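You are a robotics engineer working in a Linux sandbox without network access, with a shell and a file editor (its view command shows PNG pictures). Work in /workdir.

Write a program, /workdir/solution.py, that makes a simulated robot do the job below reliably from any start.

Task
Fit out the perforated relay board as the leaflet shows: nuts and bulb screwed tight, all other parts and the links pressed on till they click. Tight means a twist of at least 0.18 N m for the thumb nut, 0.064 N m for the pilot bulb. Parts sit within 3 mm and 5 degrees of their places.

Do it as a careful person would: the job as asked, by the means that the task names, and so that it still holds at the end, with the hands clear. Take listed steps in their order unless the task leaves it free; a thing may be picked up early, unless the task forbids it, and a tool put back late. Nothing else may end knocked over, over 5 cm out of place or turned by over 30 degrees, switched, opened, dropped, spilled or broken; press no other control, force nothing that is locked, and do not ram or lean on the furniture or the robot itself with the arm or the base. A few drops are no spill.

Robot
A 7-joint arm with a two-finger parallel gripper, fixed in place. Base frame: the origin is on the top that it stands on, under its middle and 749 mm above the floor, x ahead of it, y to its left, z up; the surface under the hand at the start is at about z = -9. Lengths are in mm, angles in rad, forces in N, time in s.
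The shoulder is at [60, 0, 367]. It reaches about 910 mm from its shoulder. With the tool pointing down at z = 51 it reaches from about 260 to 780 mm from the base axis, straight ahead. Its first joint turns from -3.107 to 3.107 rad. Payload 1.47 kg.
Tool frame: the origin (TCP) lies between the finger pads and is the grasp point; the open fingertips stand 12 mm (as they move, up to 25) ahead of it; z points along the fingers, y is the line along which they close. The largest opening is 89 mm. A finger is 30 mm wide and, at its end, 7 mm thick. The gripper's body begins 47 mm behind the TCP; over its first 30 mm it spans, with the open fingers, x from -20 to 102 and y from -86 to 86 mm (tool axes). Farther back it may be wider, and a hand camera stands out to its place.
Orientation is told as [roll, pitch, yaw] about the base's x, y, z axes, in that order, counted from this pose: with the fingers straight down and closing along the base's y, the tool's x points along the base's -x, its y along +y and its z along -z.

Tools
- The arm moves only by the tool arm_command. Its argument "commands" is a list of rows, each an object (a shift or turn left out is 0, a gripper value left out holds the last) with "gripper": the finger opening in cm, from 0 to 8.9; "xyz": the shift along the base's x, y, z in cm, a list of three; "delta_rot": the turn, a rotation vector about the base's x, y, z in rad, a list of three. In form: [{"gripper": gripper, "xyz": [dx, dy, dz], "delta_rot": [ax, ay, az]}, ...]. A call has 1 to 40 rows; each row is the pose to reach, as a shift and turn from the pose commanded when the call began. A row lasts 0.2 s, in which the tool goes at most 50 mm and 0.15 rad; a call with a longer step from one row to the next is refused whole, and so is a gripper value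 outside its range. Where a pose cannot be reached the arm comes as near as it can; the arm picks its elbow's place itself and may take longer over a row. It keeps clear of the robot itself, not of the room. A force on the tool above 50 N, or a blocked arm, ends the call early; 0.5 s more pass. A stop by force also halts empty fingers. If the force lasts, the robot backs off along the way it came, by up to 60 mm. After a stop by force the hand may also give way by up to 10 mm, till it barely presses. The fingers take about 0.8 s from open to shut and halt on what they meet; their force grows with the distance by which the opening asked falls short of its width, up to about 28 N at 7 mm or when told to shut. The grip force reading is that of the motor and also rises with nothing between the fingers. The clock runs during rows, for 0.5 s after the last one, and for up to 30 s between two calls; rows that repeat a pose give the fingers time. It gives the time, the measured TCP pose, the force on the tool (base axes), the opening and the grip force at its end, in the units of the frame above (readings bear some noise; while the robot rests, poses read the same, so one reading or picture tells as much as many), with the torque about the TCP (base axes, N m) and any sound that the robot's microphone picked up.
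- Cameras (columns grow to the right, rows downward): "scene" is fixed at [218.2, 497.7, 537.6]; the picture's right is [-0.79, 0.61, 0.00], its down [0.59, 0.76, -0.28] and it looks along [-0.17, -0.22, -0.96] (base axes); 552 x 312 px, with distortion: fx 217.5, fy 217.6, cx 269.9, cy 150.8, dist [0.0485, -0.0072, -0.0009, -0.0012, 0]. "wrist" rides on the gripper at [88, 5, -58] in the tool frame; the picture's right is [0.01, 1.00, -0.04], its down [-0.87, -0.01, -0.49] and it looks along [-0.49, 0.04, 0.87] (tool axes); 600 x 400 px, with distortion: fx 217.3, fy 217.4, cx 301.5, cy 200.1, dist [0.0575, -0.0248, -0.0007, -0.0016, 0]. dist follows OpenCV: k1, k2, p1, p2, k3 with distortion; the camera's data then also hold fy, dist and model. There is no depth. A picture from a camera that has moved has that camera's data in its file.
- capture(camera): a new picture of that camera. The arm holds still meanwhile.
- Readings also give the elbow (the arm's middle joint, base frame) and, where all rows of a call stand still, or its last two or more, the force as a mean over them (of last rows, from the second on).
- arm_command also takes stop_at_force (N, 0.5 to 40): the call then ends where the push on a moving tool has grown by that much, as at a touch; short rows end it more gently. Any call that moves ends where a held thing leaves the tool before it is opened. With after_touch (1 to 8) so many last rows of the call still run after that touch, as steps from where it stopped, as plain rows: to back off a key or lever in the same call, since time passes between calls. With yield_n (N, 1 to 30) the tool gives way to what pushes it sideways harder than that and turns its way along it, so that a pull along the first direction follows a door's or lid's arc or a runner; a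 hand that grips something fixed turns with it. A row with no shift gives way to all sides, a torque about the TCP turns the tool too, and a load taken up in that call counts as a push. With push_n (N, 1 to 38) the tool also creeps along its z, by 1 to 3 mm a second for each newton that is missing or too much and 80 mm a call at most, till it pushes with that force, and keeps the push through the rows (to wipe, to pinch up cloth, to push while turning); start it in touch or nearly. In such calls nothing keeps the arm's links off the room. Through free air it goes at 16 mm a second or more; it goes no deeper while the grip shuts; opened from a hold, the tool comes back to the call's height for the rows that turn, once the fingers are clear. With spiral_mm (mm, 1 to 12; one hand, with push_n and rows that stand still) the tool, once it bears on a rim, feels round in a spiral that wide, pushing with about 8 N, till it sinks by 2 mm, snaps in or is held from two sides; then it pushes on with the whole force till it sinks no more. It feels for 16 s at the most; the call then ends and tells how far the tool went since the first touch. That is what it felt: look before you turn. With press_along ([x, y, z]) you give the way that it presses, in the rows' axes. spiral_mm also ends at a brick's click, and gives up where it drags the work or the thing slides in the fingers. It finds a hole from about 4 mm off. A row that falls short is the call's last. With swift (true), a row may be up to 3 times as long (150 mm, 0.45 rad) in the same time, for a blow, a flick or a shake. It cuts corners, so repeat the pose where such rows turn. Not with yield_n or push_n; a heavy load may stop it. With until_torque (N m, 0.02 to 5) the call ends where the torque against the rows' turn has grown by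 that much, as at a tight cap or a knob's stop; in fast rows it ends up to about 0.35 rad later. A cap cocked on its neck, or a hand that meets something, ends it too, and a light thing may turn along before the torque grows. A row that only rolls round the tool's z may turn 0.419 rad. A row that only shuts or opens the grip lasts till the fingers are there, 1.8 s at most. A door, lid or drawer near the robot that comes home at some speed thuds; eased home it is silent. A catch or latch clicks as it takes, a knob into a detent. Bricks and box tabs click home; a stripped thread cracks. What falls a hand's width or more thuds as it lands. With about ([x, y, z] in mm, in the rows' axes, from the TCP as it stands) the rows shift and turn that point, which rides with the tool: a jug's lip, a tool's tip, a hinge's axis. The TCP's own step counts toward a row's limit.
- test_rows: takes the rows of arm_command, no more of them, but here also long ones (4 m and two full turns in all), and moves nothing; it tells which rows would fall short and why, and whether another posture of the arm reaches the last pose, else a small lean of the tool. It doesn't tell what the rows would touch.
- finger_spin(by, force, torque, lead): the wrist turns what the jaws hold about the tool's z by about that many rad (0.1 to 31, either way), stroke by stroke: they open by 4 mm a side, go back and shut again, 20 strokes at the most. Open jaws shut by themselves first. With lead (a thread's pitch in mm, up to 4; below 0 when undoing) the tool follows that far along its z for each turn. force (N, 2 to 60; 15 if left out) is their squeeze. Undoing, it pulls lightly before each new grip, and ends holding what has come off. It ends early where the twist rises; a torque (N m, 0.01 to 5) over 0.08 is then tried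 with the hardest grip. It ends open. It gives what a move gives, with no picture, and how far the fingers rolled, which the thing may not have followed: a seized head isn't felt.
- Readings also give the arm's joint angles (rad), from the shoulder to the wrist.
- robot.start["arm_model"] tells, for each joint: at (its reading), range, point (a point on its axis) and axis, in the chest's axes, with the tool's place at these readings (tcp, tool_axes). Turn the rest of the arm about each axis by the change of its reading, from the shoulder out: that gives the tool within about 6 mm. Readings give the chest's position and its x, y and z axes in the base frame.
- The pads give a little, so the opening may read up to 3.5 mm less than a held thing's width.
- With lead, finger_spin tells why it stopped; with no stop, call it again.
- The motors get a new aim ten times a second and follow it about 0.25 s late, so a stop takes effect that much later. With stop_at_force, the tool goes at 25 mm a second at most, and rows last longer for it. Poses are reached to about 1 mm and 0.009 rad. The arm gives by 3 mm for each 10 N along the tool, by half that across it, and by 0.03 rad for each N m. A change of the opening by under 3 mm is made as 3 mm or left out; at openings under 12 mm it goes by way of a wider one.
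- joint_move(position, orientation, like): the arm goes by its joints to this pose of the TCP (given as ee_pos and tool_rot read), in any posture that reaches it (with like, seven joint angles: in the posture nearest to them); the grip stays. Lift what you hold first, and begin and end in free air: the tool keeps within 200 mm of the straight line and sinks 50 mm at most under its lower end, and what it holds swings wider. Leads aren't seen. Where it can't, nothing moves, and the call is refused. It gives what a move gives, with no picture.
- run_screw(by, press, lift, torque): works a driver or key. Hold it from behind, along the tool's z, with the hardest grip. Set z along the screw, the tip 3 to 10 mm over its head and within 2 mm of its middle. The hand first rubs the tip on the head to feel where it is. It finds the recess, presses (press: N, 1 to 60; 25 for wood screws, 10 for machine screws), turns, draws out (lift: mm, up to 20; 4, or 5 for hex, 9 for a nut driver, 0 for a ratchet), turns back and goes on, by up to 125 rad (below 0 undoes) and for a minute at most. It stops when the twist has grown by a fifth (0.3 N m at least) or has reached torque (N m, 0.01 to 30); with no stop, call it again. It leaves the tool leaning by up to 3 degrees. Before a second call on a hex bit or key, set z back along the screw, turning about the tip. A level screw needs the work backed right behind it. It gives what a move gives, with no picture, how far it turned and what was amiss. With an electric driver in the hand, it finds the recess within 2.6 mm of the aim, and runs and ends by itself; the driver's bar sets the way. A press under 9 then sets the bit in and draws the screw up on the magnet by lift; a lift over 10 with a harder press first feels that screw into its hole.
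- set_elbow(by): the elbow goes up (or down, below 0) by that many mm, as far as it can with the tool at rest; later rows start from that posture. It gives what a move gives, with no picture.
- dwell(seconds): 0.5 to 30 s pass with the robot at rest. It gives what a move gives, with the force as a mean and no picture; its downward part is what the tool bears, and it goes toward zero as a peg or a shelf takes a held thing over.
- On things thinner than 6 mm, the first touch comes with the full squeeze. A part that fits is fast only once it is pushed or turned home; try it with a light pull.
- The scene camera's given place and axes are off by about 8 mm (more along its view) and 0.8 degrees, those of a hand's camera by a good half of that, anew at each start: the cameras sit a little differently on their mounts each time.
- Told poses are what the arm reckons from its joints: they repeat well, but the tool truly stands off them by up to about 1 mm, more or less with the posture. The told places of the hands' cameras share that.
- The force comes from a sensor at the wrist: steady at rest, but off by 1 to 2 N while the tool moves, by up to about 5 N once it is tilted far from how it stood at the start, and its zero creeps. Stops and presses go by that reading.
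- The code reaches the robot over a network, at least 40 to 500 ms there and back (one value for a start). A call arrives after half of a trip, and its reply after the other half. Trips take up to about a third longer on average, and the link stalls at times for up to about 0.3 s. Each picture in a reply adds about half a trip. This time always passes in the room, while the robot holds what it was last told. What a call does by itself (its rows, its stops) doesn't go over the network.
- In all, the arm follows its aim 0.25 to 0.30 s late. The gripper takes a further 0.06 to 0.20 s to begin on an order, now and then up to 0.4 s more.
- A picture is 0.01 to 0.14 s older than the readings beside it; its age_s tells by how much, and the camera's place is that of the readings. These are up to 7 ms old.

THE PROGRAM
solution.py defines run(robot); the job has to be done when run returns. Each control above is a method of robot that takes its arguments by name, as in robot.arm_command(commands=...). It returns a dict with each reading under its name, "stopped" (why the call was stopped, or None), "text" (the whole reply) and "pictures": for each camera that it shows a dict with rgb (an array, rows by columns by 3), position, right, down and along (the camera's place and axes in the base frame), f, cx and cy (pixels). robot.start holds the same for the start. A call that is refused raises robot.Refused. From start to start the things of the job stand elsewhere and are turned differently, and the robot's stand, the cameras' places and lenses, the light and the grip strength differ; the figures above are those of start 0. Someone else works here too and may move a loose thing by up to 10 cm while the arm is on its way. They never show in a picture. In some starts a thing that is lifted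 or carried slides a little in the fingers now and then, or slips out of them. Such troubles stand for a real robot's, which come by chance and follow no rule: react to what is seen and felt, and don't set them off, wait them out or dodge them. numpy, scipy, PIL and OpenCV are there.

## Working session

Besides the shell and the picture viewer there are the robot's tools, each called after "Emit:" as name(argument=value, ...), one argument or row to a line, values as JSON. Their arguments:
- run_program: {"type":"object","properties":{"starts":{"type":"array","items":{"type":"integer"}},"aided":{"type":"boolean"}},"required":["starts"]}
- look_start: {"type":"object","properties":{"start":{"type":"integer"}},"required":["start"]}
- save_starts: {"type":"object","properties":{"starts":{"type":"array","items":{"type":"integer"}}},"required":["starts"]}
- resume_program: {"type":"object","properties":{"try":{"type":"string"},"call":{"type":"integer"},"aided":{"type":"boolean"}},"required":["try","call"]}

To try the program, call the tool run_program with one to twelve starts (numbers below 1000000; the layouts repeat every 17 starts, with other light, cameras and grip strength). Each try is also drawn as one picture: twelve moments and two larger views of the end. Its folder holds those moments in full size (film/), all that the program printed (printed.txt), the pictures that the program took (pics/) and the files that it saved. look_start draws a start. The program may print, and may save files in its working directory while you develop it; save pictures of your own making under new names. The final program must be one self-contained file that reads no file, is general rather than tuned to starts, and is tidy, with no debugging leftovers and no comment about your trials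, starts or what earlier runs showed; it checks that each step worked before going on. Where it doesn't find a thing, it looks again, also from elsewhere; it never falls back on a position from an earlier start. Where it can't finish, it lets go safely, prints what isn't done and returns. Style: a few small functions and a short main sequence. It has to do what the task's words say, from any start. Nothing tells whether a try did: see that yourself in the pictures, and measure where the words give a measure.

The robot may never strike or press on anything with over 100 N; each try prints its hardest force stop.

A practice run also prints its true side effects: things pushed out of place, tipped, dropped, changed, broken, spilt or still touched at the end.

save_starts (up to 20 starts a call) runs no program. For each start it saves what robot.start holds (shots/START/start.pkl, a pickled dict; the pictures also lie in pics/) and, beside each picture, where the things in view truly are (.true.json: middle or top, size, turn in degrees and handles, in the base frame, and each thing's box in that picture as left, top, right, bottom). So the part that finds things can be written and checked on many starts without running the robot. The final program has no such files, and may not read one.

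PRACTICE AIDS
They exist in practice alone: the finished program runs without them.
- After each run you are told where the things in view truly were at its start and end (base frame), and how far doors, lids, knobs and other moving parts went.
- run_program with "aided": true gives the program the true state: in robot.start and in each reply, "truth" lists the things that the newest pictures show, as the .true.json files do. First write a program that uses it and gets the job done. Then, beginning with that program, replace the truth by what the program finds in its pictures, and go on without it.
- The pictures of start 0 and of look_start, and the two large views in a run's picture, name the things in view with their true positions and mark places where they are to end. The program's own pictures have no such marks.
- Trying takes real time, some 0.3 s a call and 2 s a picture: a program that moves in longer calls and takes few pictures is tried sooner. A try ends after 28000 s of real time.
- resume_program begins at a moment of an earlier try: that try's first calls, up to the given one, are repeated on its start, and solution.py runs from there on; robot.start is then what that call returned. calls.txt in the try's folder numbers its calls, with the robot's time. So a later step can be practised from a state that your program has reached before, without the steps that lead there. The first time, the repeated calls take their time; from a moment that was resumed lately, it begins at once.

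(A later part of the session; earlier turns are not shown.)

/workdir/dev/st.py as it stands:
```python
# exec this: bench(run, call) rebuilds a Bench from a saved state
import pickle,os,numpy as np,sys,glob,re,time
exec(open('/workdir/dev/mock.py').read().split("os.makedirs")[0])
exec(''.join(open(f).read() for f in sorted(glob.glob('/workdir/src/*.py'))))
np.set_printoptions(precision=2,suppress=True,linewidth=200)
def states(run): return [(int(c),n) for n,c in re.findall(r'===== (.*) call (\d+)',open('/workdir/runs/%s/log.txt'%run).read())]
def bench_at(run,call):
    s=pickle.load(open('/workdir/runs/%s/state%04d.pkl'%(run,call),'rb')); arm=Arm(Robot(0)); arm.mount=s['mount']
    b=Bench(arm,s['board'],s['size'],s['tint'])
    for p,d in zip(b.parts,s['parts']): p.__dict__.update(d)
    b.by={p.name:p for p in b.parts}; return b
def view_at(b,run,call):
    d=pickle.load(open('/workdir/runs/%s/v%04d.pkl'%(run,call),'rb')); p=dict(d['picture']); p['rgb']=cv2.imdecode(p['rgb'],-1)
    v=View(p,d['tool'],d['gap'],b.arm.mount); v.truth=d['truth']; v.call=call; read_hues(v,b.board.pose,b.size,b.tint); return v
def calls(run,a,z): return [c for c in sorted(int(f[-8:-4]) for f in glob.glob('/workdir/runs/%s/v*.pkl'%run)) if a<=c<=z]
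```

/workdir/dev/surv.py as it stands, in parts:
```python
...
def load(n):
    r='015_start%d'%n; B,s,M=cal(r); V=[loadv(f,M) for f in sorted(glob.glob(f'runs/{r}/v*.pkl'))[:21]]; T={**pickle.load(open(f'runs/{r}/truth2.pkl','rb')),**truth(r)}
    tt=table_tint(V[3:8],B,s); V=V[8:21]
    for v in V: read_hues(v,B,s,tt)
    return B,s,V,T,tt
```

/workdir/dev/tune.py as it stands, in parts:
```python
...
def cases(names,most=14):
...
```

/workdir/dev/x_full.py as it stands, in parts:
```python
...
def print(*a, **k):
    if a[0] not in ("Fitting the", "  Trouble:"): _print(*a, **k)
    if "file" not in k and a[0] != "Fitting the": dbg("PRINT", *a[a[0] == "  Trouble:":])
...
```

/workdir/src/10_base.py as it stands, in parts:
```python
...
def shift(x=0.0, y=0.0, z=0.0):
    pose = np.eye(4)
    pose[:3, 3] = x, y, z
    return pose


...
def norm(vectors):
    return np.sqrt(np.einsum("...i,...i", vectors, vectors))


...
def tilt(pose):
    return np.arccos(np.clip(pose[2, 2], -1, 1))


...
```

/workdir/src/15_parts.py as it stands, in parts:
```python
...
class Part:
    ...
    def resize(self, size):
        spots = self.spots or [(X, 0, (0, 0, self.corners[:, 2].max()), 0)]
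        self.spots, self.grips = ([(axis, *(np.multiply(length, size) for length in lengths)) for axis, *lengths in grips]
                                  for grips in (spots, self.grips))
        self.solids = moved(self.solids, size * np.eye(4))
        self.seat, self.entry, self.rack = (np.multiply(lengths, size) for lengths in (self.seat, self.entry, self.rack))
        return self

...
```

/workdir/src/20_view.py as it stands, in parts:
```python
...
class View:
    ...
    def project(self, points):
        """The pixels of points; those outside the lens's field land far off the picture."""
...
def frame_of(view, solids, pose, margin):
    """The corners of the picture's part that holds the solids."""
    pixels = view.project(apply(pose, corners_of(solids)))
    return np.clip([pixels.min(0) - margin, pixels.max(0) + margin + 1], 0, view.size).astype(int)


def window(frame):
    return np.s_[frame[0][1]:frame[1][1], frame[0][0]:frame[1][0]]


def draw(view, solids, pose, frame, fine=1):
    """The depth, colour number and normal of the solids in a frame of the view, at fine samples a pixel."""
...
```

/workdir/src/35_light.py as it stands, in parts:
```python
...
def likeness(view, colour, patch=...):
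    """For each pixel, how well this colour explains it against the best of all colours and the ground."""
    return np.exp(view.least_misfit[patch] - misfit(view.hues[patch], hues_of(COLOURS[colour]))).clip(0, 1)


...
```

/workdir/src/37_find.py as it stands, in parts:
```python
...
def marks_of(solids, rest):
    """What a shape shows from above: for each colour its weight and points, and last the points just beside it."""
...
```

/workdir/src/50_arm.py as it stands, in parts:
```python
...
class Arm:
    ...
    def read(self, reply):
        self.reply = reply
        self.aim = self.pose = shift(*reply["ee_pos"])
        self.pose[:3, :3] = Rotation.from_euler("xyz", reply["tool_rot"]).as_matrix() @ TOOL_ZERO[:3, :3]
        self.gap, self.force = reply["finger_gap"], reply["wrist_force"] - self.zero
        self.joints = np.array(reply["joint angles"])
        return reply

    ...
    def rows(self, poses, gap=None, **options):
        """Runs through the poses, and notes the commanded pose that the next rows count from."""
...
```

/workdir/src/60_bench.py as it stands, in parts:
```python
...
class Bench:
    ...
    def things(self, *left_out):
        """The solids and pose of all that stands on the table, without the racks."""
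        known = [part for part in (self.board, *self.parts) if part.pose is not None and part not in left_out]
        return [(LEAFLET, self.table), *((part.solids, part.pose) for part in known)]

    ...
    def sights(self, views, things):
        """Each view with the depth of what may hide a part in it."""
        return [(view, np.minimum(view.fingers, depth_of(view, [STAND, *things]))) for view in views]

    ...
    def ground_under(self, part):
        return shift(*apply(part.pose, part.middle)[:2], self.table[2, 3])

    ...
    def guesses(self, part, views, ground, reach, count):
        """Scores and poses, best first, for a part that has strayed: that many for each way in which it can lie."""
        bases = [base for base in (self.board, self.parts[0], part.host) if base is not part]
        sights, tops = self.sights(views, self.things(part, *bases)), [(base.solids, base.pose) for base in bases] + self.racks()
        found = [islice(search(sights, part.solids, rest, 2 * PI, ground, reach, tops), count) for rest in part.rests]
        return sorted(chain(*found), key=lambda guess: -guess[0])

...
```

```bash
cd /workdir && export OMP_NUM_THREADS=1 OPENBLAS_NUM_THREADS=1 && cat > tmp/x19.py <<'E'
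exec(open('/workdir/dev/st.py').read()); exec(open('/workdir/dev/cases.py').read())
C=pickle.load(open('/workdir/tmp/cases022.pkl','rb')); rows=[]
def outline(im,v,solids,P,col):
    f=frame_of(v,solids,P,3)
    if not np.ptp(f,axis=0).all(): return
    c=draw(v,solids,P,f)[1]; e=(c!=np.roll(c,1,0))|(c!=np.roll(c,1,1)); im[window(f)][e]=col
for c in C:
    if c['run'][-2:]+c['name'] not in sys.argv[1:]: continue
    b=bench_at(c['run'],c['call']); p=b.by[c['name']]; t=c['truth']; V=[view_at(b,c['run'],k) for k in c['far']]; m=np.array(t['centre'],float)
    g=b.guesses(p,V,b.ground_under(p),(170,170),3); g2=b.guesses(p,V,shift(*m[:2],b.table[2,3]),(10,10),1)
    print([(round(s,2),round(np.degrees(tilt(P)))) for s,P in g2],[(k,round(w,1)) for k,w,_ in marks_of(p.solids,g2[0][1]-shift(*g2[0][1][:3,3])+np.eye(4))])
    v=min(V,key=lambda v:norm(v.project(m)-v.centre)); im=np.uint8(255*(v.rgb/255)**.75)[...,::-1].copy(); outline(im,v,p.solids,g[0][1],(0,0,255)); outline(im,v,p.solids,g2[0][1],(0,255,0))
    ims=[im]+[cv2.cvtColor(np.uint8(255*likeness(v,k)),8) for k in (p.solids[0].colour,'steel','black')]
    s=b.sights([v],b.things(p,b.board,b.parts[0]))[0][1]; ims[1][np.isfinite(s),2]=255
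    h=int(v.focal[0]*.7); x,y=np.int32(np.clip(v.project(m),0,v.size)); rows.append(np.hstack([cv2.resize(cv2.copyMakeBorder(i,h,h,h,h,0)[y:y+2*h,x:x+2*h],(340,340)) for i in ims]))
cv2.imwrite('/workdir/tmp/a.png',np.vstack(rows))
E
python3 tmp/x19.py "83grey relay" "78grey relay" "75grey block"
```

```text
[(np.float64(0.71), 90), (np.float64(0.69), 180), (np.float64(0.69), 116), (np.float64(0.68), 90), (np.float64(0.54), 0)] [('slate', np.float64(6.5)), ('slate', np.float64(6.5))]
[(np.float64(0.53), 90), (np.float64(0.5), 90), (np.float64(0.38), 117), (np.float64(0.37), 132), (np.float64(0.32), 90), (np.float64(0.27), 165), (np.float64(0.26), 154), (np.float64(0.21), 76), (np.float64(0.14), 0)] [('grey', np.float64(7.8)), ('black', np.float64(4.7)), ('grey', np.float64(7.8))]
[(np.float64(0.48), 90), (np.float64(0.43), 90), (np.float64(0.35), 132), (np.float64(0.35), 90), (np.float64(0.34), 117), (np.float64(0.32), 154), (np.float64(0.31), 165), (np.float64(0.22), 76), (np.float64(0.16), 0)] [('grey', np.float64(6.7)), ('steel', np.float64(5.7)), ('black', np.float64(5.5)), ('grey', np.float64(6.7))]
```

```bash
cd /workdir && wc -l src/*.py dev/*.py | tail -40
```

```text
   100 src/10_base.py
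   229 src/15_parts.py
    92 src/20_view.py
    62 src/30_fit.py
    89 src/35_light.py
    62 src/37_find.py
   310 src/50_arm.py
   103 src/55_board.py
   224 src/60_bench.py
    91 src/70_plan.py
   230 src/80_work.py
    28 dev/cam.py
    30 dev/cases.py
    18 dev/cmont.py
    18 dev/drops.py
     4 dev/embed.py
    37 dev/hook.py
    22 dev/mock.py
     9 dev/mv.py
    45 dev/off.py
    15 dev/part.py
     2 dev/sh.py
    15 dev/st.py
     6 dev/sub.py
     6 dev/surv.py
    66 dev/tune.py
    38 dev/x_common.py
    21 dev/x_drop.py
    77 dev/x_full.py
    24 dev/x_map.py
    34 dev/x_survey.py
    32 dev/x_try.py
    34 dev/x_try2.py
    48 dev/xlib.py
  2221 total
```

```bash
cd /workdir && cat dev/build.sh dev/hook.py dev/x_full.py dev/x_drop.py; cat tmp/smoke.sh
```

```text
cd /workdir && cat src/*.py dev/hook.py dev/x_full.py "$@" > solution.py && python3 -m pyflakes solution.py 2>/dev/null; python3 -c "import solution"

# ---- dev hooks
import pickle as _pk, time as _tm, os as _os
np.set_printoptions(precision=2, suppress=True, linewidth=220)
_T0 = _tm.time(); TRUTH = {}; _N = [0]
_call = Arm.call
def _note(r):
    for t in r.get("truth") or []:
        n = t["name"]
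        if n == "thumb nut":
            old = [k for k in TRUTH if k.startswith(n)]
            near = [k for k in old if norm(np.subtract(TRUTH[k]["centre"], t["centre"])) < 15]
            n = near[0] if near else n + " %d" % len(old)
        TRUTH[n] = t
_SKIP = ("time_s", "ee_pos", "tool_rot", "wrist_force", "ft_torque", "finger_gap", "finger_force", "joint angles", "elbow", "chest position", "chest axes", "joints allow a turn about the tool's z of")
def _logged(self, control, **a):
    try:
        r = _call(self, control, **a)
    except Exception as e:
        dbg("REFUSED", control, e); raise
    _N[0] += 1
    extra = [l for l in r["text"].split("\n") if l.split(":")[0] not in _SKIP]
    b = " ".join("%s=%s" % (k, v if isinstance(v, (str, bool)) else np.round(v, 2)) if k != "commands" else "n%d %s %s g%s" % (len(v), np.round(np.array(v[-1].get("xyz", 0)) * 10, 1), np.round(v[-1].get("delta_rot", 0), 2), np.round(v[-1].get("gripper", -1), 2)) for k, v in a.items())
    with open("log.txt", "a") as f:
        if "ee_pos" in r:
            print(_N[0], "%.0f" % (_tm.time() - _T0), r["time_s"], control[:7], " ".join(b.split()), "->", *(str(x).replace(",", "") for x in (r["ee_pos"], r["tool_rot"], "F", r["wrist_force"], r["ft_torque"], "g", r["finger_gap"], r["finger_force"], "J", np.round(r["joint angles"], 1).tolist())), "|", r["stopped"] or "", "|", " ; ".join(extra), file=f)
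        else:
            print(_N[0], control, " ; ".join(extra)[:300] if control != "capture" else "", file=f)
    if control == "capture" and a["camera"] == "wrist":
        p = dict(r["pictures"]["wrist"]); p["rgb"] = cv2.imencode(".png", p["rgb"])[1]
        _pk.dump(dict(picture=p, tool=self.pose, gap=self.gap, mount=self.mount, truth=r.get("truth")), open("v%04d.pkl" % _N[0], "wb"))
        _note(r)
    return r
Arm.call = _logged
def dbg(*a):
    with open("log.txt", "a") as f:
        print("   #", *a, file=f)
# ---- dev logging of the full job (truth is only logged, never used)
NM={'rail':'mounting rail','left nut':'thumb nut','right nut':'thumb nut','breaker':'safety breaker','switch':'surface switch','lampholder':'batten lampholder','bulb':'pilot bulb'}
def tn(n): return NM.get(n) or n.replace('relay','overload relay').replace('block','terminal block').replace('link','terminal link').replace('cover','dial cover')
LAST = []; BENCH = []
def f1(a): return "(" + " ".join("%.1f" % x for x in np.ravel(a)) + ")"
def terr(part, pose, frame=None):
    "truth minus pose: shift of the box middle in the frame's axes, yaw, true tilt"
    ts = [t for t in LAST if t["name"] == tn(part.name)]
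    if not ts: return "-"
    c = apply(pose, (part.corners.min(0) + part.corners.max(0)) / 2)
    t = min(ts, key=lambda t: norm(t["centre"] - c)); frame = BENCH[0].board.pose if frame is None else frame
    return f1([*((t["centre"] - c) @ frame[:3, :3]), 0 if part.folds > 9 else np.degrees(wrap((np.radians(t["yaw"]) - heading(pose)) * part.folds) / part.folds), t["tilt"]])
_note0 = _note
def _note(r):
    _note0(r); LAST[:] = r.get("truth") or []
_print = print
def print(*a, **k):
    if a[0] not in ("Fitting the", "  Trouble:"): _print(*a, **k)
    if "file" not in k and a[0] != "Fitting the": dbg("PRINT", *a[a[0] == "  Trouble:":])
def _wrap(owner, name, before=None, after=None):
    f = owner[name] if isinstance(owner, dict) else getattr(owner, name)
    def g(*a, **k):
        if before: before(*a)
        r = f(*a, **k)
        if after: after(r, *a)
        return r
    owner.__setitem__(name, g) if isinstance(owner, dict) else setattr(owner, name, g)
G_ = globals(); Q_ = {}
def _state(b, part):
    dbg("=====", part.name, "call", _N[0])
    _save(b, "fetch " + part.name)
def _off(part):
    e = inv(part.goal) @ min(part.alike(part.pose), key=lambda p: abs(heading(inv(part.goal) @ p))); return f1([*e[:3, 3], *np.degrees(rotvec(e))])
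_wrap(Bench, "__init__", after=lambda r, b, *a: (BENCH.append(b), dbg("size", b.size, "f", b.arm.robot.start["pictures"].get("wrist", {}).get("f"))))
_search = search
def search(*a):
    for r in _search(*a):
        Q_.update(s=r[0]); yield r
_wrap(G_, "match", after=lambda r, *a: Q_.update(q=r[0], d=norm((r[1] - a[2])[:3, 3])))
_wrap(Bench, "settle", after=lambda r, b, part, *a: dbg("refine", part.name, "s%.2f q%.2f d%.1f" % (Q_.get("s", 0), r, Q_["d"]), "terr", terr(part, part.pose), f1(part.pose[:3, 3])))
_wrap(Bench, "refine", after=lambda r, *a: Q_.setdefault("fits", []).append("%.0f:%.0f" % (np.degrees(tilt(r[1])), 100 * r[0])))
def _save(b, what):
    _pk.dump(dict(board=b.board.pose, size=b.size, tint=b.tint, mount=b.arm.mount, parts=[{k: getattr(p, k) for k in ("pose", "rack_pose", "mounted", "strayed", "done")} for p in b.parts]), open("state%04d.pkl" % _N[0], "wb"))
    with open("marks.txt", "a") as f: _print(_N[0], what, file=f)
_wrap(Bench, "examine", before=lambda b, p: (Q_.update(fits=[]), _save(b, "examine " + p.name)), after=lambda r, b, part: dbg("X", "q%.2f" % r[0], "t%.0f" % np.degrees(tilt(r[1])), terr(part, r[1])))
_wrap(Bench, "seek", before=lambda b, p, v, *a: _save(b, "seek%d %s" % (len(v), p.name)), after=lambda r, b, p, *a: r or dbg("NOTFOUND", p.name))
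_wrap(G_, "set_down", before=lambda b, t: dbg("SETDOWN"))
_wrap(Bench, "refine_seated", after=lambda r, b, part, *a: dbg("seated", part.name, "q%.2f" % Q_["q"], "off", f1(r), "terr", terr(part, part.pose)))
_wrap(Bench, "shows", after=lambda r, b, v, part: dbg("shows", part.name, r, "q%.2f d%.1f" % (Q_["q"], Q_["d"]), terr(part, part.pose)))
_wrap(G_, "fetch", before=_state); Q_["q"] = 0
_wrap(G_, "plan", before=lambda *a: Q_.update(t=_tm.process_time()), after=lambda h, b, part, *a: dbg("plan", part.name, h and "w%.0f lean %.0f %.0f o%.0f s%.1f" % (h.width, np.degrees(tilt(h.take @ DOWN)), np.degrees(tilt(h.puts[0] @ DOWN)), norm(h.grasp[:2, 3]), h.slack), *["%.0fs" % t for t in [_tm.process_time() - Q_["t"]] if t > 8]))
_wrap(G_, "slide", after=lambda r, b: dbg("slide %.1f" % r, terr(b.hold.part, b.arm.pose @ inv(b.hold.grasp), b.arm.pose)))
_wrap(G_, "press_on", before=lambda b, p, s: dbg("PRESS_ON", p.name))
def _left(what, arm):
    h = BENCH and BENCH[0].hold
    if h: dbg(what, "%.1f" % (arm.pose - h.puts[0])[2, 3], f1(((arm.pose - h.puts[0])[:3, 3] @ BENCH[0].board.pose[:3, :3])[:2]), "o%d" % arm.owed)
    elif BENCH: dbg(what, "o%d" % arm.owed)
def _after_call(r, arm, control):
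    Q_["F"] = np.maximum(Q_.get("F", 0), [arm.force[2], norm(arm.force[:2])])
    for w in re.findall("pop|thud|crack|left the tool|passed its limit at \\d+|blocked|out of reach", r["text"])[:1]: dbg("EVENT", w, _N[0])
    if "first touch" in r["text"]: _left("spiral " + ("SANK" if "sank" in r["text"] else "OUT"), arm)
    if control == "finger_spin": dbg("spin %.0f" % r.get("fingers rolled", -1), (r["stopped"] or "")[:14])
_wrap(Arm, "call", after=_after_call)
_wrap(Arm, "lower", after=lambda r, arm, *a: _left("t", arm))
_wrap(Arm, "press", before=lambda *a: Q_.update(F=np.zeros(2)), after=lambda r, arm, *a: Q_["F"][0] > 4 and _left("p%.0f/%.0f" % tuple(Q_["F"]), arm))

def _final(r, robot):
    if not robot.start.get("truth"): return
    b = BENCH[0]; res = {}
    nominal = lambda p: p.pose if p is b.board else nominal(p.host) @ shift(*p.seat)
    for x, y in ((-130, 40), (-90, -70), (90, -70), (130, 50)):
        b.look_at(apply(b.board.pose, (x, y, 60)), 0, 45, 45)
        for p in b.parts:
            e = terr(p, nominal(p))
            if e != "-" and not ("nut" in p.name and abs(float(e[1:].split()[0])) > 200): res[p.name] = e
    dbg("===== FINAL", *("%s%s" % ("".join(w[:3] for w in p.name.split()), res.get(p.name, "-")) for p in b.parts))
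_wrap(G_, "run", after=lambda *a: attempt(_final, *a))
# ---- dev: lets parts fall on the way, to practise the recovery
_swing = Arm.swing; _travel = Arm.travel; _DROPPED = set(); _RNG = []; _AT = []
def _arming(self, pose, *a):
    h = BENCH and BENCH[0].hold; _AT[:] = []
    if not _RNG: _RNG.append(np.random.default_rng(int(abs(sum(self.robot.start["ee_pos"])) * 10)))
    d = norm((pose - self.pose)[:2, 3])
    if h and h.part.name not in _DROPPED and d > 60:
        _DROPPED.add(h.part.name)
        if _RNG[0].random() < DROP.get(h.part.name.split()[-1], DROP[""]): _AT[:] = pose, d * _RNG[0].uniform(.05, .95)
    return _travel(self, pose, *a)
def _dropping(self, pose, joints):
    if _AT and norm((pose - _AT[0])[:2, 3]) < _AT[1]:
        rng = _RNG[0]; _AT[:] = []; h = BENCH[0].hold
        stop = self.joints + (joints - self.joints) * rng.uniform(.05, .6); tool = self.forward(stop)[0]
        _swing(self, tool, stop)
        self.rows((between(tool, pose, rng.uniform(8, 22)) + [pose] * 2)[:3], self.gap + 14)
        dbg("FORCED DROP", f1(apply(inv(BENCH[0].table), tool[:3, 3]).round()))
        raise Trouble("dropped")
    return _swing(self, pose, joints)
Arm.swing = _dropping; Arm.travel = _arming
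DROP = {"": .5, "rail": .25, "relay": .3, "link": .4}
export OMP_NUM_THREADS=1 OPENBLAS_NUM_THREADS=1; cd /workdir; echo ${@:-17 18 20 24 26 27 28 30 31 32 33 9} | xargs -n1 -P2 sh -c 'python3 tmp/t12.py $0 2>&1 | grep -v "^\[\]" | cut -c1-160 | tail -8'
```

```bash
cd /workdir && cat src/10_base.py src/15_parts.py
```

```text
"""Fits out the relay practice board as its leaflet shows, using the hand camera, touch and sound.

Lengths are in mm, angles in rad, forces in N; poses are 4x4 matrices in the robot's base frame.
"""
import re
from dataclasses import dataclass
from functools import cached_property, lru_cache
from itertools import chain, islice, permutations, product

import cv2
import numpy as np
from scipy import ndimage
from scipy.optimize import least_squares
from scipy.spatial import ConvexHull
from scipy.spatial.transform import Rotation

PI = np.pi


class Trouble(Exception):
    """A step did not work."""


def attempt(step, *arguments):
    """The step's result, or None if it does not work."""
    try:
        return step(*arguments)
    except Trouble as trouble:
        print("  Trouble:", trouble)
        return None


# ---------------------------------------------------------------- geometry

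def shift(x=0.0, y=0.0, z=0.0):
    pose = np.eye(4)
    pose[:3, 3] = x, y, z
    return pose


def turn(x=0.0, y=0.0, z=0.0):
    pose = np.eye(4)
    pose[:3, :3] = cv2.Rodrigues(np.array([x, y, z], float))[0]
    return pose


def nudge(step):
    """The pose made of a shift and a rotation vector."""
    return shift(*step[:3]) @ turn(*step[3:6])


def inv(pose):
    return np.linalg.inv(pose)


def apply(pose, points):
    return np.asarray(points, float) @ pose[:3, :3].T + pose[:3, 3]


def rotvec(pose):
    return Rotation.from_matrix(pose[:3, :3]).as_rotvec()


def steps(pose):
    """The shift and the rotation vector of a pose."""
    return np.r_[pose[:3, 3], rotvec(pose)]


def norm(vectors):
    return np.sqrt(np.einsum("...i,...i", vectors, vectors))


def unit(vectors):
    return vectors / np.maximum(norm(vectors), 1e-9)[..., None]


def wrap(angle):
    return (angle + PI) % (2 * PI) - PI


def heading(pose):
    """The direction of a pose's x axis, seen from above."""
    return np.arctan2(pose[1, 0], pose[0, 0])


def tilt(pose):
    return np.arccos(np.clip(pose[2, 2], -1, 1))


def grid(*axes):
    return np.stack(np.meshgrid(*axes, indexing="ij"), -1).astype(float)


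def best_of(pairs):
    """The pair with the highest score."""
    return max(pairs, key=lambda pair: pair[0])


DOWN = turn(x=PI)
TOOL_ZERO = turn(y=PI)


# ---------------------------------------------------------------- the parts, at their nominal size

COLOURS = {  # red, green and blue where the board's grey reads 100
    "grey": (96, 95, 91), "steel": (104, 104, 102), "slate": (87, 85, 82), "black": (36, 35, 33),
    "cream": (131, 127, 119), "white": (140, 138, 132), "sky": (52, 76, 106), "blue": (40, 52, 92),
    "green": (45, 78, 43), "lime": (109, 133, 69), "yellow": (130, 103, 30), "orange": (135, 72, 27),
    "red": (114, 39, 33), "brown": (85, 50, 39), "brass": (80, 62, 32), "bronze": (38, 21, 7), "copper": (82, 57, 40),
    "maroon": (42, 9, 9), "wood": (82, 63, 44)}
SIDES, ROUND = (-1, 1), 24
BOARD = (165, 120, 16)  # half its length, half its width, its height
PITCH, HOLES = 6.4, np.array([47, 33])


class Solid:
    """A convex body of one colour."""

    def __init__(self, colour, corners):
        self.colour, self.corners = colour, np.reshape(corners, (-1, 3)).astype(float)
        self.planes = np.unique(ConvexHull(self.corners).equations.round(4), axis=0)

    def hit(self, origins, rays):
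        """How far each ray goes to the solid (inf if it misses), and the normal there."""
        normals, shape = np.float32(self.planes[:, :3]), np.broadcast(origins, rays).shape
        slopes = normals @ np.float32(rays).reshape(-1, 3).T + 1e-9
        lengths = np.float32(-normals @ origins.reshape(-1, 3).T - self.planes[:, 3:]) / slopes
        leave = np.where(slopes > 0, lengths, np.inf).min(0)
        lengths *= slopes < 0
        entry = lengths.max(0)
        return np.where(entry < leave, entry, np.inf).reshape(shape[:-1]), normals[lengths.argmax(0)].reshape(shape)


def corners_of(solids):
    return np.vstack([solid.corners for solid in solids])


def moved(solids, pose):
    return [Solid(solid.colour, apply(pose, solid.corners)) for solid in solids]


def height_of(things, points):
    """How far these pairs of solids and pose reach up over each of the points."""
    drops = [solid.hit(apply(inv(pose), points + [0, 0, 500]), -pose[2, :3])[0] for solids, pose in things for solid in solids]
    return 500 - np.min([np.full(points.shape[:-1], 500), *drops], 0)


def box(colour, *spans, bevel=0):
    """A box from its three spans; a single number is half of a centred span."""
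    corners = np.array(list(product(*(span if np.ndim(span) else (-span, span) for span in spans))))
    return Solid(colour, corners - bevel * np.sign(corners - corners.mean(0)) * (1 - np.eye(3))[:, None])


def spun(colour, outline, x=0, y=0):
    """A body of revolution from pairs of radius and height."""
    angles = np.arange(0.5, ROUND) * 2 * PI / ROUND
    return Solid(colour, [(x + r * np.cos(a), y + r * np.sin(a), z) for r, z in outline for a in angles])


def peg(colour, radius, low, high, x=0, y=0):
    return spun(colour, [(radius, low), (radius, high)], x, y)


def relay(colour):
    return [box(colour, 22.6, (-11.5, 31), (58, 80)), box(colour, 22.6, (1, 31), (9.5, 58)), box("black", 22.6, 30.5, (7, 9.5)),
            box(colour, 22.6, (-30.8, -11), (9.5, 41.5)), box("black", 22.5, (-11, 1), (9.5, 58)),
            *(box("black", 22.6, (side * 18, side * 30.5), (0, 7)) for side in SIDES), box("steel", 22.7, (2.5, 29), (25.5, 66)),
            box("grey", 22.6, (1.5, 22.5), (77, 80.8)), box("grey", 22.6, (22.4, 31), (77, 82.7)),
            peg("blue", 5, 80, 85, -13.2, 11.7), peg("red", 2.8, 80, 82.5, .5, 11), peg("green", 3.3, 80, 84, 13, 8),
            box("black", (6, 19.7), (14.6, 22.4), (80, 81.1)),
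            *(peg(ring, radius, z, z + rise, x, y) for ring, radius, rise in (("orange", 3.6, .8), ("black", 1.4, .9))
              for xs, y, z in (((-15.7, -5.2, 5.2, 15.7), -5.3, 80), ((-16, 0, 16), -24.4, 41.5)) for x in xs),
            *(box("copper", (x - 1, x + 1), (31, 46), (64.3, 66.3)) for x in (-12, 1.3, 14.5))]


def block(colour, label):
    body = [(x, side * y, z) for x in (-7.5, 7.5) for side in SIDES for y, z in ((24, 7), (24, 30), (17.2, 44))]
    return [Solid(colour, body), box(colour, 7.5, (18.5, 24), (0, 7)), box(colour, 7.5, (-24, -18.5), (0, 7)),
            box(label, 7, 4.1, (43, 44.2)), *(peg("steel", 3.8, 43, 44.5, 0, y) for y in (-10.5, 10.5))]


def cover(colour, shade):
    walls = [apply(turn(z=k * PI / 6), [(r, 0, z) for r in (5.3, 8.3) for z in (0, 8)]) for k in range(13)]
    return [spun(colour, [(8.1, 8), (8.1, 10), (7.1, 11)]), peg(shade, 5.3, 3, 8),
            *(Solid(colour, pair) for pair in zip(walls, walls[1:]))]


def link(colour, half):
    bend = [shift(z=34.8 - half) @ turn(y=-a) for a in np.linspace(0, PI, 7)]
    ring = [(half + 2.1 * np.cos(a), 2.1 * np.sin(a), 0) for a in np.arange(8) * PI / 4]
    rings = [apply(pose, ring) for pose in [shift(z=10), *bend, shift(z=10) @ turn(y=PI)]]
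    return [*(Solid(colour, pair) for pair in zip(rings, rings[1:])), *(peg("copper", 1.3, 0, 10, x) for x in (-half, half))]


RAIL = [box("steel", 150, 13.5, (0, 1)),
        *(box("steel", 150, (side * 12.5, side * y), (z, 7.5)) for side in SIDES for y, z in ((13.5, 0), (17.5, 6.5))),
        *(peg("black", 2.7, 1, 13.5, x) for x in (-84, -14)), *(peg("orange", 2.7, 1, 13.5, x) for x in (40, 70, 100))]
NUT = [peg("black", 12.6, 8, 17.7), peg("brass", 6.7, 0, 8)]
FUSE_BASE = [box("cream", 12.7, 27.8, (0, 10.6), bevel=.8), box("brass", 7.3, 7.2, (10, 12)),
             *(box("cream", 12.5, (side * 7.2, side * 20.7), (9, 20.8)) for side in SIDES),
             *(box("cream", (side * 7.3, side * 12.5), 8, (9, 20.8)) for side in SIDES),
             *(peg("steel", 2.8, 10, 12, 0, y) for y in (-23.7, 23.7))]
BREAKER = [box("black", 16.5, 33, (0, 26.2), bevel=2), box("red", 6.7, (-13.4, -2.7), (26, 34.6)),
           box("white", 13.1, (3.5, 11.6), (26, 26.6)), *(peg("steel", 3, 26, 27, x, y) for x in (-8, 8) for y in (-25, 25))]
SWITCH = [box("cream", 17.4, 26, (0, 16.7), bevel=2.5), box("lime", 6.9, (-8.7, 19.1), (16, 21.4)),
          peg("steel", 2.4, 16, 18, 0, -17.7)]
LAMPHOLDER = [box("cream", 23, 23, (0, 11.3), bevel=3.3), spun("cream", [(20, 11), (12, 18)]), peg("cream", 12.5, 17, 31.3),
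              peg("bronze", 7.4, 31, 31.4), *(peg("steel", 2.6, 10, 11.8, x, y) for x in (-17, 17) for y in (-17, 17))]
BULB = [spun("orange", [(6.2, 19.8), (11.3, 29), (13.8, 37), (14.1, 44), (13.2, 51), (9.9, 56.5), (4, 60)]),
        peg("steel", 6.2, 0, 20)]
CARRIER = [box("brown", 9.8, 17.9, (9, 24.7), bevel=.8), box("white", 4.2, 8.3, (24, 24.9)), peg("brass", 5, 0, 9)]
X, Y = 0, PI / 2
LEAN, PUSH = 9, 38  # the forces that ease a part onto its seat, and that press it home


@dataclass(eq=False)
class Part:
    """One part of the kit. Its frame stands under it, and is turned like its host's once it is in place."""
    name: str
    solids: list
    folds: int = 1  # how many turns about its z look alike
    grips: list = ()  # each: the way to close along, the width, the point to hold and how far the fingertips go past it
    host: "Part" = None
    seat: tuple = (0, 0, 0)  # its place in the host's frame
    entry: tuple = (0, 0)  # heights over the seat: where it meets the host's rim, and below which it has gone in
    rack: tuple = (0, 0, 0, 0)  # what it is laid out on: half the length and width, the height, and that of its foot
    thread: tuple = None  # the torque to reach and the lead
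    clicks: bool = True
    forces: tuple = (LEAN, PUSH)  # to use while it is held
    spots: list = ()  # where the fingertips may press on it, told like grips; if none, on the middle of its top
    needs: "Part" = None  # what has to be fitted before it, if that is not its host
    pose: np.ndarray = None
    rack_pose: np.ndarray = None
    strayed: bool = False  # whether it may lie otherwise than it was laid out
    tries: tuple = ()  # the poses at which it has been found since it was last in hand
    mounted: bool = False
    done: bool = False

    def resize(self, size):
        spots = self.spots or [(X, 0, (0, 0, self.corners[:, 2].max()), 0)]
        self.spots, self.grips = ([(axis, *(np.multiply(length, size) for length in lengths)) for axis, *lengths in grips]
                                  for grips in (spots, self.grips))
        self.solids = moved(self.solids, size * np.eye(4))
        self.seat, self.entry, self.rack = (np.multiply(lengths, size) for lengths in (self.seat, self.entry, self.rack))
        return self

    @property
    def goal(self):
        return self.host.pose @ shift(*self.seat)

    @property
    def seated(self):
        """Whether it stands in or on its seat."""
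        offsets = [inv(self.goal) @ pose for pose in self.alike(self.pose)]
        return any(norm(steps(offset) / [3, 3, self.entry[0], .3, .3, .3]) < 1 for offset in offsets)

    @property
    def corners(self):
        return corners_of(self.solids)

    @cached_property
    def middle(self):
        volumes = [ConvexHull(solid.corners).volume for solid in self.solids]
        return np.average([solid.corners.mean(0) for solid in self.solids], 0, volumes)

    @cached_property
    def rests(self):
        """The poses in which it can lie on a level top, with its middle over that top's origin; the most upright first."""
        planes, rests = ConvexHull(self.corners).equations, []
        heights = -planes @ [*self.middle, 1]
        for height, up in sorted(zip(heights, -planes[:, :3]), key=lambda face: face[0]):
            steady = height < 3.6 * heights.min() + 3 and max(planes @ [*self.middle - height * up, 1]) < 0.01
            if steady and all(pose[2, :3] @ up < 0.9 for rest in rests for pose in self.alike(rest)):
                tumble = turn(y=-np.arctan2(norm(up[:2]), up[2])) @ turn(z=-np.arctan2(up[1], up[0]))
                rests.append(shift(z=height) @ tumble @ shift(*-self.middle))
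        return sorted(rests, key=tilt)

    def alike(self, pose):
        """The poses that cannot be told from this one."""
        return [pose @ turn(z=2 * PI * k / self.folds) for k in range(self.folds)]


def kit(size):
    """The board, and after it the parts in the leaflet's order."""
    board = Part("board", [box("grey", *BOARD[:2], (-BOARD[2], 0)), *(peg("steel", 3, 0, 14, x, 52) for x in (-135, 135)),
                           *(peg("brass", 2.5, 0, 8, x, y) for x in (-118, -46, 30, 110) for y in (-78, -46))])
    rail = Part("rail", RAIL, 1, [(Y, 35, (x, 0, 5), 3.3) for x in (0, 30, -30, 60, -60)], board, (0, 52, 0), (14, 5),
                rack=(110, 13, 4, 11.5), clicks=False)
    nuts = [Part(f"{side} nut", NUT, ROUND, [(X, 25.2, (0, 0, 14), 4.5)], board, (x, 52, 1), (12, 8.5),
                 thread=(0.27, 0.7), clicks=False, needs=rail) for side, x in (("left", -135), ("right", 135))]
    relays = [Part(f"{name} relay", relay(colour), 1, [(X, 45.2, (0, 0, 60), 15), (Y, 61.8, (0, 0, 30), 10)], rail,
                   (x, 0, 1), (12.5, 10), spots=[(Y, 0, (0, -6, 81), 0), (Y, 0, (6, 27, 82.7), 0)])
              for name, colour, x in (("grey", "grey", -84), ("blue", "sky", -14))]
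    blocks = [Part(f"{name} block", block(colour, label), 2, [(Y, 48, (0, 0, 25), 8), (X, 15, (0, 0, 36), 16)], rail,
                   (x, 0, 1), (7.5, 4.8))
              for name, colour, label, x in (("grey", "slate", "white", 40), ("blue", "blue", "white", 70),
                                             ("green", "green", "yellow", 100))]
    covers = [Part(f"{colour} cover", cover(colour, shade), ROUND, [(X, 16.2, (0, 0, 7), 3.5)], host, (-13.2, 11.6, 80.5),
                   (4.5, 2), forces=(LEAN, 0)) for colour, shade, host in zip(("red", "white"), ("maroon", "black"), relays)]
    links = [Part(f"{colour} link", link(colour, half), 2, [(X, 2 * half + 4.2, (0, 0, 25), 8), (Y, 4.2, (0, 0, 28), 6)],
                  host, seat, (10.5, 5.5), rack=(27, 12, 21, 9))
             for colour, half, host, seat in zip(("blue", "yellow", "red", "green"), (5.2, 5.2, 8, 8), relays * 2,
                                                 [(0, -5.3, 72)] * 2 + [(-8, -24.4, 33.5), (8, -24.4, 33.5)])]
    neck = [(k * PI / 8, 25, (0, 0, 25), 7) for k in (0, 2, 1, 3)]
    front = [Part(name, solids, folds, grips, board, (x, -62, 0), (8, 5.5), spots=[(*way, (0, 0, z), 0) for *way, z in spots])
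             for name, solids, folds, grips, x, *spots in (
                 ("fuse base", FUSE_BASE, 2, [(X, 25.4, (0, 0, 15), 10), (Y, 55.6, (0, 0, 6), 4)], -118, (X, 0, 20.8), (Y, 46, 12)),
                 ("breaker", BREAKER, 1, [(X, 33, (0, 0, 19), 12), (Y, 66, (0, 0, 19), 12)], -46, (X, 20, 26.6), (Y, 36, 27)),
                 ("switch", SWITCH, 1, [(X, 34.8, (0, 0, 10), 7), (Y, 52, (0, 0, 10), 7)], 30, (X, 20, 16.7), (Y, 42, 16.7)),
                 ("lampholder", LAMPHOLDER, 4, [*neck, (X, 46, (0, 0, 6), 3)], 110, (PI / 4, 43, 11.5), (X, 35, 13.5)))]
    bulb = Part("bulb", BULB, ROUND, [(X, 28.2, (0, 0, 40), 10)], front[3], (0, 0, 13.5), (18, 9),
                rack=(24, 30, 19, 4), thread=(0.1, 3.0), clicks=False)
    carrier = Part("fuse carrier", CARRIER, 2, [(X, 19.6, (0, 0, 19), 6), (Y, 35.8, (0, 0, 19), 6)], front[0],
                   (0, 0, 12.3), (9.7, 7.5), rack=(24, 30, 19, 11), forces=(22, PUSH))
    return [part.resize(size) for part in (board, rail, *nuts, *relays, *blocks, *covers, *links, *front, bulb, carrier)]


def fingertip(gap):
    """How far the fingertips stand ahead of the TCP."""
    return np.sqrt(55 ** 2 - (gap / 2 - 9) ** 2) - 29.9


def hand(gap):
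    """The spans of the boxes that make up the hand's half on the tool's +y side."""
    side, tip = gap / 2, fingertip(gap)
    finger = [[(-15, 15), (side, side + thick), (-60, tip - back)] for thick, back in ((8, 0), (17, 36), (34, 49), (50, 65))]
    return np.array([*finger, [(-20, 20), (-1, side + 50), (-90, -47)], [(0, 108), (-1, 34), (-110, -47)],
                     *([(-x, x), (-1, 80 - x), (-280, -78)] for x in (24, 40, 56))])
```

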